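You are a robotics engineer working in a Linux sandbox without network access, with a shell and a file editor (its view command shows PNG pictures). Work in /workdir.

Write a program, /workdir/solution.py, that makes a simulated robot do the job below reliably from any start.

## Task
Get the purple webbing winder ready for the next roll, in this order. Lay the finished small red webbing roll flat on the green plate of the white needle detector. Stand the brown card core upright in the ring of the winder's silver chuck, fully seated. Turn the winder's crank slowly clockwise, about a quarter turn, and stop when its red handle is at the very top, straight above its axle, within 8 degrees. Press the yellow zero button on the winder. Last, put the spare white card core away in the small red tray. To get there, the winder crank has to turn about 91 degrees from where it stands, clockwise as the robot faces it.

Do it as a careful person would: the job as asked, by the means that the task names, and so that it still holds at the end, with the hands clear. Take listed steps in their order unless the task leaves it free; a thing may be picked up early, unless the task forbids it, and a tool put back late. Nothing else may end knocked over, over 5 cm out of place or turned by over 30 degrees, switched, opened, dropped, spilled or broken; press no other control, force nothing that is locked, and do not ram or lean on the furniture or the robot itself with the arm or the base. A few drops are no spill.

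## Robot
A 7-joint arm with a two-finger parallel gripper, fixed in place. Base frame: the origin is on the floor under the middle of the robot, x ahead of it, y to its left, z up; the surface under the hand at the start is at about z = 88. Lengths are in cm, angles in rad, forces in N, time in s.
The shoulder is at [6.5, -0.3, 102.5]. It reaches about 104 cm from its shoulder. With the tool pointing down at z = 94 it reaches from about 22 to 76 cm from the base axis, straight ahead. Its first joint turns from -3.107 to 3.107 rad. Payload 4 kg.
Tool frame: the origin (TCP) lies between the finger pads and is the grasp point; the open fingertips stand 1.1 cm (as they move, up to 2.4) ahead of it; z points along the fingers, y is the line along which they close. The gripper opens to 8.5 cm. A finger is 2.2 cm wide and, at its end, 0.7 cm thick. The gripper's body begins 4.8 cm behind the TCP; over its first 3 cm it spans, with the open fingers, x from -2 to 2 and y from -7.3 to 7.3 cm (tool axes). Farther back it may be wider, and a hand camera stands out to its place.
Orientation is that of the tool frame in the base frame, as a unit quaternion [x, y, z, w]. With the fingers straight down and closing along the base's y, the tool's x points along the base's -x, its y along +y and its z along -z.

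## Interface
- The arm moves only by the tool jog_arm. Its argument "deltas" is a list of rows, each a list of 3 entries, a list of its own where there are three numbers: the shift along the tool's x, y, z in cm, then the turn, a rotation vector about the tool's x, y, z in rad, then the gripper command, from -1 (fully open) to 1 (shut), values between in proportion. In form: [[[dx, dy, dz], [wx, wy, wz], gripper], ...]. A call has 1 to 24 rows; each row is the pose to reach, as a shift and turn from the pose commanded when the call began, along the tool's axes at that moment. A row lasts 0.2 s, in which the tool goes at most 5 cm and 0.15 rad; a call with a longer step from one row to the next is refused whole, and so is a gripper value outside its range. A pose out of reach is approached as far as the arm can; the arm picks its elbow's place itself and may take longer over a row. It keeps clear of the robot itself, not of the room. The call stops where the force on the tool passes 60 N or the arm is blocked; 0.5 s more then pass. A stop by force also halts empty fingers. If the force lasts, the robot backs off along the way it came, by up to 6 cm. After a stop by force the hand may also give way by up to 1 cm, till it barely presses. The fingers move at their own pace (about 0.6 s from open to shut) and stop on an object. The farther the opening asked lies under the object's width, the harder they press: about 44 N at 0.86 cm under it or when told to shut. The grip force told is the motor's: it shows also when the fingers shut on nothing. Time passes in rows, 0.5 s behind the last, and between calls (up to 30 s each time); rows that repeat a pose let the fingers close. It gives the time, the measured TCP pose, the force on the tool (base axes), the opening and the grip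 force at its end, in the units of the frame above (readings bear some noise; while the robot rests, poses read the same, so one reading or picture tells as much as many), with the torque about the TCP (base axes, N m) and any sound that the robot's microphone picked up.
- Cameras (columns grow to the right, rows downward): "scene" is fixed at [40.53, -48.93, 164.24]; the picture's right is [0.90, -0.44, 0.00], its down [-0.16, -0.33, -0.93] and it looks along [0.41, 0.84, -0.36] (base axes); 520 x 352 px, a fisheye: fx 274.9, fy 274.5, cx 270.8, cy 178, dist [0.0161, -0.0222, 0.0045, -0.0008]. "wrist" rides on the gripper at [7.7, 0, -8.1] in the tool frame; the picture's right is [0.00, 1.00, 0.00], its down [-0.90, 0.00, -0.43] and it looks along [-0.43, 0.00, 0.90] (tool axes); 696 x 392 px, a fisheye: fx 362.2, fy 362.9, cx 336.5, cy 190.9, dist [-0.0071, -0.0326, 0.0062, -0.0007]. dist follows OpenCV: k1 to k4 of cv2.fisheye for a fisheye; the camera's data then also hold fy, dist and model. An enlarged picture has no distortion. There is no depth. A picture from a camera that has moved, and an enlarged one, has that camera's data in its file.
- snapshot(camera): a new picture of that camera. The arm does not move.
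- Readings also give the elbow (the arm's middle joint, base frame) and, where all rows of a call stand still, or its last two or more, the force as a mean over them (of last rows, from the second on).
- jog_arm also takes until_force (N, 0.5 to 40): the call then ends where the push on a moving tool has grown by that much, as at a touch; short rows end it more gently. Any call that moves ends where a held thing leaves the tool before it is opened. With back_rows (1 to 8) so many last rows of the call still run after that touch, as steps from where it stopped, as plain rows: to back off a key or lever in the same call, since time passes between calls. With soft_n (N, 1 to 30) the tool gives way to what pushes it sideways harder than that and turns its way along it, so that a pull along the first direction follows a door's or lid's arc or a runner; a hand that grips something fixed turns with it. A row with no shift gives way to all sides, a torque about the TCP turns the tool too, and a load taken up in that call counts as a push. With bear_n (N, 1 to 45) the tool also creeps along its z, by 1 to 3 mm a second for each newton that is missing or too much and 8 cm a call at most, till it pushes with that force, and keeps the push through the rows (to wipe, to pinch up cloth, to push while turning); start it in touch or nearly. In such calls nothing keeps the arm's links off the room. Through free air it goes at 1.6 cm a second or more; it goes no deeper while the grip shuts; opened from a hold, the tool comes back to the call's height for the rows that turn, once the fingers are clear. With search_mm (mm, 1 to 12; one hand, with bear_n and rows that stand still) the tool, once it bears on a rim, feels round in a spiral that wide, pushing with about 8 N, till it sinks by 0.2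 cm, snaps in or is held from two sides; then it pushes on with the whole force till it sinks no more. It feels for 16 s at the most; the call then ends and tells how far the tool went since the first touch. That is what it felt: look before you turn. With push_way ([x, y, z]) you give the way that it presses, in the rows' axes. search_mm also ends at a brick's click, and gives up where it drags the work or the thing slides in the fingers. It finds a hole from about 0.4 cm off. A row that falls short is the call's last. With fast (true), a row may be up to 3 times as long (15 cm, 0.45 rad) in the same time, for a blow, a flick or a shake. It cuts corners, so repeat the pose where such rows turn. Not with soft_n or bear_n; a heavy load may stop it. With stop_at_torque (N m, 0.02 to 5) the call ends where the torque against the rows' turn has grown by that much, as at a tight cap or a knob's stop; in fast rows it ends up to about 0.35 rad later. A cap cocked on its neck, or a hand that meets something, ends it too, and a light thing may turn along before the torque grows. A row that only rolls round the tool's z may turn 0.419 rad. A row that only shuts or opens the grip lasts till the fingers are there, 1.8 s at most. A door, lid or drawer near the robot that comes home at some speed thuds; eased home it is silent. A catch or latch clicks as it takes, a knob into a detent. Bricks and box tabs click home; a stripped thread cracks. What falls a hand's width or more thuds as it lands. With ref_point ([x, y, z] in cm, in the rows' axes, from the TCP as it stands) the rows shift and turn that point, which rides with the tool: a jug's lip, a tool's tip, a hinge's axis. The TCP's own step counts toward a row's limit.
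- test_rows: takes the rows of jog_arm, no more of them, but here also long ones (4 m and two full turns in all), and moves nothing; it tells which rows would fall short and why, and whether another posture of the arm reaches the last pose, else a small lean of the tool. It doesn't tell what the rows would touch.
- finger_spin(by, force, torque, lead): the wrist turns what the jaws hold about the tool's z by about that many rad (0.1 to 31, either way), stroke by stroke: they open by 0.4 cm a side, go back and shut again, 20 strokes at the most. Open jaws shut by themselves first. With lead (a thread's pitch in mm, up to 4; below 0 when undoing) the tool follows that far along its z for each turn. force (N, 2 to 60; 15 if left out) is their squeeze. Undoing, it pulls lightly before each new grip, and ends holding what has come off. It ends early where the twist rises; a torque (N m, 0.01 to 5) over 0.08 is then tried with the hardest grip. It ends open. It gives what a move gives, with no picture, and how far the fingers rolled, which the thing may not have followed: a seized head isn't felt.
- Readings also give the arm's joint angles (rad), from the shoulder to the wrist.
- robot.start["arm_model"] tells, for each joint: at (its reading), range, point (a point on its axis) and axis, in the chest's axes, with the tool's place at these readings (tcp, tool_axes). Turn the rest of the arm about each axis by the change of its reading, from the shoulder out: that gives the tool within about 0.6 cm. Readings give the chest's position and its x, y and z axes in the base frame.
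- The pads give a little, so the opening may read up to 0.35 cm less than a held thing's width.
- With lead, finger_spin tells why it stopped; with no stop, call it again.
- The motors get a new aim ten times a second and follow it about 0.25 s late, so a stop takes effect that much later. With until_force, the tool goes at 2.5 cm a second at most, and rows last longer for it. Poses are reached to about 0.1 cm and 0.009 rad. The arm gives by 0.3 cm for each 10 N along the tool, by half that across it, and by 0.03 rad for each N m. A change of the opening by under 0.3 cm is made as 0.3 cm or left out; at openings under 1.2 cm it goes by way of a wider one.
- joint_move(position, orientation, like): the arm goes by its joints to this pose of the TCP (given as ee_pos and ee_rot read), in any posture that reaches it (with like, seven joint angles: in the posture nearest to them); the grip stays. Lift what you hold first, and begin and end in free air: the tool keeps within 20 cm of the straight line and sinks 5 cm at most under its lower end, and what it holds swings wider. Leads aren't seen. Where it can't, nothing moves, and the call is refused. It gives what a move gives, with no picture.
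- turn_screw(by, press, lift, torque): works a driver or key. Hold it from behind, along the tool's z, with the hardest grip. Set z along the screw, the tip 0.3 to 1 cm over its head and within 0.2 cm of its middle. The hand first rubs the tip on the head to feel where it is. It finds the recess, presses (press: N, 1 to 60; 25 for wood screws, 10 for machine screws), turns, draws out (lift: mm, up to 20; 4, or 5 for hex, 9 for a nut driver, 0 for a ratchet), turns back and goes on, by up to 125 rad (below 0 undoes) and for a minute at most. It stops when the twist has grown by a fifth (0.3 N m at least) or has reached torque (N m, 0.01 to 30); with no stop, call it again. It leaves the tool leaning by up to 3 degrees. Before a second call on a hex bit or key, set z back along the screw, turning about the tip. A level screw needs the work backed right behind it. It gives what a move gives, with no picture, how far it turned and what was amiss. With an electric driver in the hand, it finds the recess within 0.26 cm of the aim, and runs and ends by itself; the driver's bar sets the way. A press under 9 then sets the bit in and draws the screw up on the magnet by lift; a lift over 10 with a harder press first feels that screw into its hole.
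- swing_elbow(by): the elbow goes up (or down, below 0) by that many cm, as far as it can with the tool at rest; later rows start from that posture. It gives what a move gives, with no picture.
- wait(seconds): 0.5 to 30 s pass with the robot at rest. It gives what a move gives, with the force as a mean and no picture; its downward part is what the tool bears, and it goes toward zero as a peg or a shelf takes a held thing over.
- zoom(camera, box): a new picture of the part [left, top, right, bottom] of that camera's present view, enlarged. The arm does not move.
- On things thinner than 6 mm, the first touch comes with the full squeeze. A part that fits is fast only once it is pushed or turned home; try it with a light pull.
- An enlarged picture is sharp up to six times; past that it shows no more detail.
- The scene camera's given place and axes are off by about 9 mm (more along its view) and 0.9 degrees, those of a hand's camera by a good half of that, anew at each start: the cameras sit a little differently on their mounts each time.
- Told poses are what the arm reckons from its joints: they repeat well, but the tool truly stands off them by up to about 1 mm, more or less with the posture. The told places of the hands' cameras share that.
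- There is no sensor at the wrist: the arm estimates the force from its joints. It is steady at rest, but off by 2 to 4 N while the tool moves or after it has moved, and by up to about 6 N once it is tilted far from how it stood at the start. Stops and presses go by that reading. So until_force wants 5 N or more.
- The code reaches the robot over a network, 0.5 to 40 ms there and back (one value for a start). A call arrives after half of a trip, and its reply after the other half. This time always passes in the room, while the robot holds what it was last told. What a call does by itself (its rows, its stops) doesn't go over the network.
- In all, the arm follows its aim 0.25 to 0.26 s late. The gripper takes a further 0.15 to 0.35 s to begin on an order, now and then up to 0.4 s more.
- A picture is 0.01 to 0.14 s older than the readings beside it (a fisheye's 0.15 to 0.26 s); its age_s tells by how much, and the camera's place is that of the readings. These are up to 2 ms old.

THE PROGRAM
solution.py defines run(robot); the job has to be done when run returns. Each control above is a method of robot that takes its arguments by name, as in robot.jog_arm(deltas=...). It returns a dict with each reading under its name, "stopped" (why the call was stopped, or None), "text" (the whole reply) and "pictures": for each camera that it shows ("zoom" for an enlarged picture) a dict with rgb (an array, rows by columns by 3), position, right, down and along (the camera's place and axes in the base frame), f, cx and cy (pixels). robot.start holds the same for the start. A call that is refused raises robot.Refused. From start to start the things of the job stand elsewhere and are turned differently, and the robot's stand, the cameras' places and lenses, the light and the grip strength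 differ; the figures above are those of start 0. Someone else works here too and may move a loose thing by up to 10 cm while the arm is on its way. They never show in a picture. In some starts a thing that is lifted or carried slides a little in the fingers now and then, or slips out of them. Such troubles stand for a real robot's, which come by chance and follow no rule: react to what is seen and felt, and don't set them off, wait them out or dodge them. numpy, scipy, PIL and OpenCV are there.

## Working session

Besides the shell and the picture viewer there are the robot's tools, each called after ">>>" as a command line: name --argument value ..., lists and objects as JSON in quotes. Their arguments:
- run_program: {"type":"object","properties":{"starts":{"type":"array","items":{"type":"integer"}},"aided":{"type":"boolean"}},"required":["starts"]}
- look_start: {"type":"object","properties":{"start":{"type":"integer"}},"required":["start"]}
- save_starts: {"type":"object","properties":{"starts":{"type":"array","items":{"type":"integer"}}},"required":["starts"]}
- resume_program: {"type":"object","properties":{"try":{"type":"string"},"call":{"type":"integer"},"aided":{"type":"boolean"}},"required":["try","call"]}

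Start 0 reads:
time_s: 0.0
ee_pos: [23.74, 29.11, 127.77]
ee_rot: [0.0, 1.0, 0.002, 0.002]
wrist_force: [0.0, 0.0, 0.0]
torque: [0.0, 0.0, 0.0]
grip_width: 8.52
gripper_force: 0.1
joint angles: [1.009, 0.147, -0.019, 0.941, 0.005, 2.051, 2.117]
elbow: [9.7, 4.9, 144.1]
chest position: [-0.0, 0.01, 102.48]
chest axes: [[1.0, -0.0004, 0.0], [0.0004, 1.0, 0.0], [0.0, 0.0, 1.0]]
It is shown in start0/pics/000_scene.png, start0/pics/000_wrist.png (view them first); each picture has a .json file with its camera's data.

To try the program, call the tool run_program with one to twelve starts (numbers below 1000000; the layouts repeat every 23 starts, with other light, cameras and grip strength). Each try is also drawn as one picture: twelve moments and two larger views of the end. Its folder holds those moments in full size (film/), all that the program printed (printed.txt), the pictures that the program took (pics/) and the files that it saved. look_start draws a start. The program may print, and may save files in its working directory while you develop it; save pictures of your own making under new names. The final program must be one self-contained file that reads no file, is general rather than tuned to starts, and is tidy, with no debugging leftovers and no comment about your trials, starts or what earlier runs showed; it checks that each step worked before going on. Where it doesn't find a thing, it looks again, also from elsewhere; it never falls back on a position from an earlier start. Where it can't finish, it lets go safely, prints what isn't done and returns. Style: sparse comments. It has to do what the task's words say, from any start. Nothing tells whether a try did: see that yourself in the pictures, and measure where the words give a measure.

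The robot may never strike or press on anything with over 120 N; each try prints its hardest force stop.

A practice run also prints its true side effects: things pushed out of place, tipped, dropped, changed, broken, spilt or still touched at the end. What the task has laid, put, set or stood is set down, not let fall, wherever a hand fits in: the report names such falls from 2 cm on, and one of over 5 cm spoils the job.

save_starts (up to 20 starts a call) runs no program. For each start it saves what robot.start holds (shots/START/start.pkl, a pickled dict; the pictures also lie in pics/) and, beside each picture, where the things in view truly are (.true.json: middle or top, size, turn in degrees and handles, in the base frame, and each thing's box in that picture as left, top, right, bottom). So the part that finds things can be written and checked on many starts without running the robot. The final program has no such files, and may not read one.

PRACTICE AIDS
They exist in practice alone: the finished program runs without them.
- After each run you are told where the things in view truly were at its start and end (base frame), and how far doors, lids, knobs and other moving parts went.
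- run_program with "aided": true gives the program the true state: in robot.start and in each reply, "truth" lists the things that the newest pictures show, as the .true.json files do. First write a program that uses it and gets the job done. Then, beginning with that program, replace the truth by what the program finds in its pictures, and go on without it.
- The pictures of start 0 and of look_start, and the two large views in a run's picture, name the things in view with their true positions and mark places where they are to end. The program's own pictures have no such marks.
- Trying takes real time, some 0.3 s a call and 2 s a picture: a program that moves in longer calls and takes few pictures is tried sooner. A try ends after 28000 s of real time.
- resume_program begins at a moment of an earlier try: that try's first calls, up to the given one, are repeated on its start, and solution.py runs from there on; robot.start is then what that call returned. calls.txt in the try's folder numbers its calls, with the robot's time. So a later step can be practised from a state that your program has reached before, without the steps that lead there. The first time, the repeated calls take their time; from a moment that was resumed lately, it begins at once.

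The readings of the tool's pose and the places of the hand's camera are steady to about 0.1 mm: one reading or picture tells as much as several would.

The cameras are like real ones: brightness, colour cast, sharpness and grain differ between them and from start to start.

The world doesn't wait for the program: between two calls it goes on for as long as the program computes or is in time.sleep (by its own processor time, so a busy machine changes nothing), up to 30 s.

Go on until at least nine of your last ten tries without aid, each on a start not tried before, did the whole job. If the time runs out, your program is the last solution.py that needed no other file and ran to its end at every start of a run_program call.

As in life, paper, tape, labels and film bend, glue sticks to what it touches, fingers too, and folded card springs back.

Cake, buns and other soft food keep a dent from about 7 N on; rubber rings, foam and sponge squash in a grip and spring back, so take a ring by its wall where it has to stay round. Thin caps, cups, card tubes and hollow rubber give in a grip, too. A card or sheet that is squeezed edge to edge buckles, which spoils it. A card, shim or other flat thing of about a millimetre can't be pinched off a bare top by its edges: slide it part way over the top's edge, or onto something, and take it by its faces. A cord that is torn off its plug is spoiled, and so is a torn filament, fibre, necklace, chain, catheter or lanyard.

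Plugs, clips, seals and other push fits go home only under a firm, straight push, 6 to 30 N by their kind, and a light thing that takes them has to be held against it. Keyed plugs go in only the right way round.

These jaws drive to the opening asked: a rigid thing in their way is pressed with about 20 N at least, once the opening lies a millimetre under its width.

```bash
cd /workdir; ls -laR . | head -50; cat start0/pics/*.json; nproc; python3 -c "import cv2, numpy, scipy; print(cv2.__version__, numpy.__version__, scipy.__version__)"
```

```text
.:
total 16
drwxr-xr-x  4 agent agent 4096 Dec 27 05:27 .
drwxr-xr-x 22 root  root  4096 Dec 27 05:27 ..
drwxr-xr-x  2 agent agent 4096 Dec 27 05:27 pics
drwxr-xr-x  3 agent agent 4096 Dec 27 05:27 start0

./pics:
total 8
drwxr-xr-x 2 agent agent 4096 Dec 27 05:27 .
drwxr-xr-x 4 agent agent 4096 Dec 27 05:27 ..

./start0:
total 12
drwxr-xr-x 3 agent agent 4096 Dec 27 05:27 .
drwxr-xr-x 4 agent agent 4096 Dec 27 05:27 ..
drwxr-xr-x 2 agent agent 4096 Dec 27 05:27 pics

./start0/pics:
total 684
drwxr-xr-x 2 agent agent   4096 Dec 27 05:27 .
drwxr-xr-x 3 agent agent   4096 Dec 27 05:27 ..
-rw-r--r-- 1 agent agent    274 Jan  1  1970 000_scene.json
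-rw-r--r-- 1 agent agent 310239 Jan  1  1970 000_scene.png
-rw-r--r-- 1 agent agent    268 Jan  1  1970 000_wrist.json
-rw-r--r-- 1 agent agent 372694 Jan  1  1970 000_wrist.png
{"position": [40.53, -48.93, 164.24], "right": [0.8977, -0.4407, 0.0], "down": [-0.1598, -0.3256, -0.9319], "along": [0.4107, 0.8365, -0.3627], "f": 274.9, "cx": 270.8, "cy": 178.0, "fy": 274.5, "dist": [0.0161, -0.0222, 0.0045, -0.0008], "model": "fisheye", "age_s": 0.222}{"position": [15.96, 29.22, 135.85], "right": [0.0, 1.0, 0.0031], "down": [0.9008, -0.0014, 0.4342], "along": [0.4342, 0.0028, -0.9008], "f": 362.2, "cx": 336.5, "cy": 190.9, "fy": 362.9, "dist": [-0.0071, -0.0326, 0.0062, -0.0007], "model": "fisheye", "age_s": 0.208}2
4.12.0 2.3.5 1.16.1
```

View /workdir/start0/pics/000_scene.png

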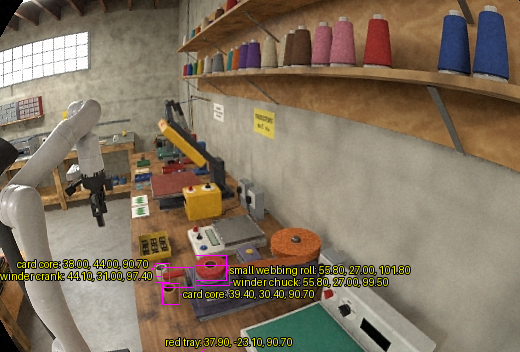

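View /workdir/start0/pics/000_wrist.png

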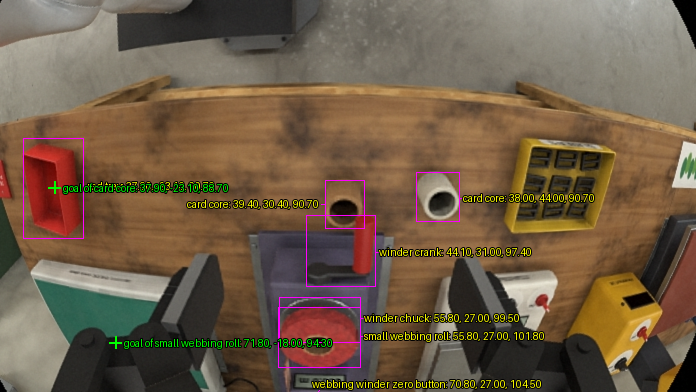

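>>> save_starts --starts '[0,1,2,3,4,5,6,7,8,9,10,11]'

```text
shots/0: start.pkl, pics/000_scene.true.json, pics/000_wrist.true.json
shots/1: start.pkl, pics/000_scene.true.json, pics/000_wrist.true.json
shots/2: start.pkl, pics/000_scene.true.json, pics/000_wrist.true.json
shots/3: start.pkl, pics/000_scene.true.json, pics/000_wrist.true.json
shots/4: start.pkl, pics/000_scene.true.json, pics/000_wrist.true.json
shots/5: start.pkl, pics/000_scene.true.json, pics/000_wrist.true.json
shots/6: start.pkl, pics/000_scene.true.json, pics/000_wrist.true.json
shots/7: start.pkl, pics/000_scene.true.json, pics/000_wrist.true.json
shots/8: start.pkl, pics/000_scene.true.json, pics/000_wrist.true.json
shots/9: start.pkl, pics/000_scene.true.json, pics/000_wrist.true.json
shots/10: start.pkl, pics/000_scene.true.json, pics/000_wrist.true.json
shots/11: start.pkl, pics/000_scene.true.json, pics/000_wrist.true.json
```

```bash
cd /workdir; ls -R shots/0; cat shots/0/pics/000_scene.true.json; echo; cat shots/0/pics/000_wrist.true.json; python3 -c "
import pickle
s=pickle.load(open('shots/0/start.pkl','rb'))
for k,v in s.items():
    if k=='pictures':
        for c,p in v.items(): print(c,{a:(b if a!='rgb' else b.shape) for a,b in p.items()})
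    else: print(k,v)
"
```

```text
shots/0:
pics
start.pkl

shots/0/pics:
000_scene.json
000_scene.png
000_scene.true.json
000_wrist.json
000_wrist.png
000_wrist.true.json
{"time_s": 0.0, "things": [{"name": "small webbing roll", "centre": [55.8, 27.0, 101.8], "size": [10.9, 10.9, 2.5], "yaw": 179.0, "tilt": 0, "foot_top_z": [100.6, 103.1], "box": [195, 255, 226, 280]}, {"name": "needle detector plate", "top": [71.8, -18.0, 94.3], "size": [38.0, 26.0], "yaw": -90.0}, {"name": "card core", "centre": [39.4, 30.4, 90.7], "size": [5.2, 5.2, 5.5], "yaw": 159.0, "tilt": 0, "foot_top_z": [88.0, 93.5], "box": [162, 283, 179, 304]}, {"name": "winder crank", "centre": [44.1, 31.0, 97.4], "handles": [[42.2, 33.0, 97.4]], "moves": "turns", "axis": [1.0, 0.0, 0.0], "pivot": [47.7, 27.0, 97.5], "now": 88.9, "shut_open": [0.0, 360.0], "box": [161, 267, 193, 287]}, {"name": "webbing winder zero button", "centre": [70.8, 27.0, 104.5], "handles": [[70.8, 27.0, 104.9]], "moves": "slides", "axis": [0.0, 0.0, -1.0], "now": -0.0, "shut_open": [0.0, 0.4]}, {"name": "card core", "centre": [38.0, 44.0, 90.7], "size": [5.2, 5.2, 5.5], "yaw": -85.0, "tilt": 0, "foot_top_z": [88.0, 93.5], "box": [155, 263, 169, 282]}, {"name": "red tray", "centre": [37.9, -23.1, 90.7], "size": [15.0, 10.0, 5.5], "yaw": -12.0, "tilt": 0, "foot_top_z": [88.0, 93.5], "box": [165, 393, 246, 452]}, {"name": "winder chuck", "centre": [55.8, 27.0, 99.5], "moves": "turns", "axis": [0.0, 0.0, 1.0], "pivot": [55.8, 27.0, 99.2], "now": 88.9, "shut_open": [0.0, 360.0], "box": [195, 265, 229, 285]}]}
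{"time_s": 0.0, "things": [{"name": "small webbing roll", "centre": [55.8, 27.0, 101.8], "size": [10.9, 10.9, 2.5], "yaw": 179.0, "tilt": 0, "foot_top_z": [100.6, 103.1], "box": [278, 307, 360, 367]}, {"name": "needle detector plate", "top": [71.8, -18.0, 94.3], "size": [38.0, 26.0], "yaw": -90.0}, {"name": "card core", "centre": [39.4, 30.4, 90.7], "size": [5.2, 5.2, 5.5], "yaw": 159.0, "tilt": 0, "foot_top_z": [88.0, 93.5], "box": [325, 180, 364, 228]}, {"name": "winder crank", "centre": [44.1, 31.0, 97.4], "handles": [[42.2, 33.0, 97.4]], "moves": "turns", "axis": [1.0, 0.0, 0.0], "pivot": [47.7, 27.0, 97.5], "now": 88.9, "shut_open": [0.0, 360.0], "box": [306, 215, 375, 286]}, {"name": "webbing winder zero button", "centre": [70.8, 27.0, 104.5], "handles": [[70.8, 27.0, 104.9]], "moves": "slides", "axis": [0.0, 0.0, -1.0], "now": -0.0, "shut_open": [0.0, 0.4], "box": [312, 401, 327, 410]}, {"name": "card core", "centre": [38.0, 44.0, 90.7], "size": [5.2, 5.2, 5.5], "yaw": -85.0, "tilt": 0, "foot_top_z": [88.0, 93.5], "box": [416, 172, 459, 221]}, {"name": "red tray", "centre": [37.9, -23.1, 90.7], "size": [15.0, 10.0, 5.5], "yaw": -12.0, "tilt": 0, "foot_top_z": [88.0, 93.5], "box": [23, 138, 83, 238]}, {"name": "winder chuck", "centre": [55.8, 27.0, 99.5], "moves": "turns", "axis": [0.0, 0.0, 1.0], "pivot": [55.8, 27.0, 99.2], "now": 88.9, "shut_open": [0.0, 360.0], "box": [279, 297, 360, 342]}]}stopped None
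text time_s: 0.0
ee_pos: [23.74, 29.11, 127.77]
ee_rot: [0.0, 1.0, 0.002, 0.002]
wrist_force: [0.0, 0.0, 0.0]
torque: [0.0, 0.0, 0.0]
grip_width: 8.52
gripper_force: 0.1
joint angles: [1.009, 0.147, -0.019, 0.941, 0.005, 2.051, 2.117]
elbow: [9.7, 4.9, 144.1]
chest position: [-0.0, 0.01, 102.48]
chest axes: [[1.0, -0.0004, 0.0], [0.0004, 1.0, 0.0], [0.0, 0.0, 1.0]]
time_s 0.0
ee_pos [23.74, 29.11, 127.77]
ee_rot [0.0, 1.0, 0.002, 0.002]
wrist_force [0.0, 0.0, 0.0]
torque [0.0, 0.0, 0.0]
grip_width 8.52
gripper_force 0.1
joint angles [1.009, 0.147, -0.019, 0.941, 0.005, 2.051, 2.117]
elbow [9.7, 4.9, 144.1]
chest position [-0.0, 0.01, 102.48]
chest axes [[1.0, -0.0004, 0.0], [0.0004, 1.0, 0.0], [0.0, 0.0, 1.0]]
scene {'position': array([ 40.53, -48.93, 164.24]), 'right': array([ 0.8977, -0.4407,  0.    ]), 'down': array([-0.1598, -0.3256, -0.9319]), 'along': array([ 0.4107,  0.8365, -0.3627]), 'f': 274.9, 'cx': 270.8, 'cy': 178.0, 'fy': 274.5, 'dist': array([ 0.0161, -0.0222,  0.0045, -0.0008]), 'model': 'fisheye', 'age_s': 0.222, 'rgb': (352, 520, 3)}
wrist {'position': array([ 15.96,  29.22, 135.85]), 'right': array([0.    , 1.    , 0.0031]), 'down': array([ 0.9008, -0.0014,  0.4342]), 'along': array([ 0.4342,  0.0028, -0.9008]), 'f': 362.2, 'cx': 336.5, 'cy': 190.9, 'fy': 362.9, 'dist': array([-0.0071, -0.0326,  0.0062, -0.0007]), 'model': 'fisheye', 'age_s': 0.208, 'rgb': (392, 696, 3)}
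arm_model {'at': [1.0081, 0.14661, -0.0185, 0.94056, 0.00506, 2.05006, 2.11796], 'range': [[-3.05433, 3.05433], [-2.19911, 2.19911], [-3.05433, 3.05433], [0.03491, 2.53073], [-3.05433, 3.05433], [-2.04204, 2.04204], [-3.05433, 3.05433]], 'point': [[6.0, 0.0, -12.84], [6.45, -0.29, 0.0], [8.63, 1.97, 20.81], [9.73, 4.9, 41.63], [18.76, 21.0, 51.32], [23.61, 29.03, 56.25], [23.66, 29.08, 39.5]], 'axis': [[0.0, 0.0, 1.0], [-0.8459, 0.5334, 0.0], [-0.0779, -0.1235, -0.9893], [-0.8554, 0.5179, 0.0027], [-0.4596, -0.7567, -0.4651], [-0.8542, 0.5199, -0.0018], [-0.0038, -0.0029, 1.0]], 'slides': [False, False, False, False, False, False, False], 'tcp': [23.72, 29.13, 25.3], 'tool_axes': [[-1.0, -0.0004, -0.0038], [-0.0004, 1.0, 0.0029], [0.0038, 0.0029, -1.0]]}
```

>>> save_starts --starts '[12,13,14,15,16,17,18,19,20,21,22]'

```text
shots/12: start.pkl, pics/000_scene.true.json, pics/000_wrist.true.json
shots/13: start.pkl, pics/000_scene.true.json, pics/000_wrist.true.json
shots/14: start.pkl, pics/000_scene.true.json, pics/000_wrist.true.json
shots/15: start.pkl, pics/000_scene.true.json, pics/000_wrist.true.json
shots/16: start.pkl, pics/000_scene.true.json, pics/000_wrist.true.json
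shots/17: start.pkl, pics/000_scene.true.json, pics/000_wrist.true.json
shots/18: start.pkl, pics/000_scene.true.json, pics/000_wrist.true.json
shots/19: start.pkl, pics/000_scene.true.json, pics/000_wrist.true.json
shots/20: start.pkl, pics/000_scene.true.json, pics/000_wrist.true.json
shots/21: start.pkl, pics/000_scene.true.json, pics/000_wrist.true.json
shots/22: start.pkl, pics/000_scene.true.json, pics/000_wrist.true.json
```

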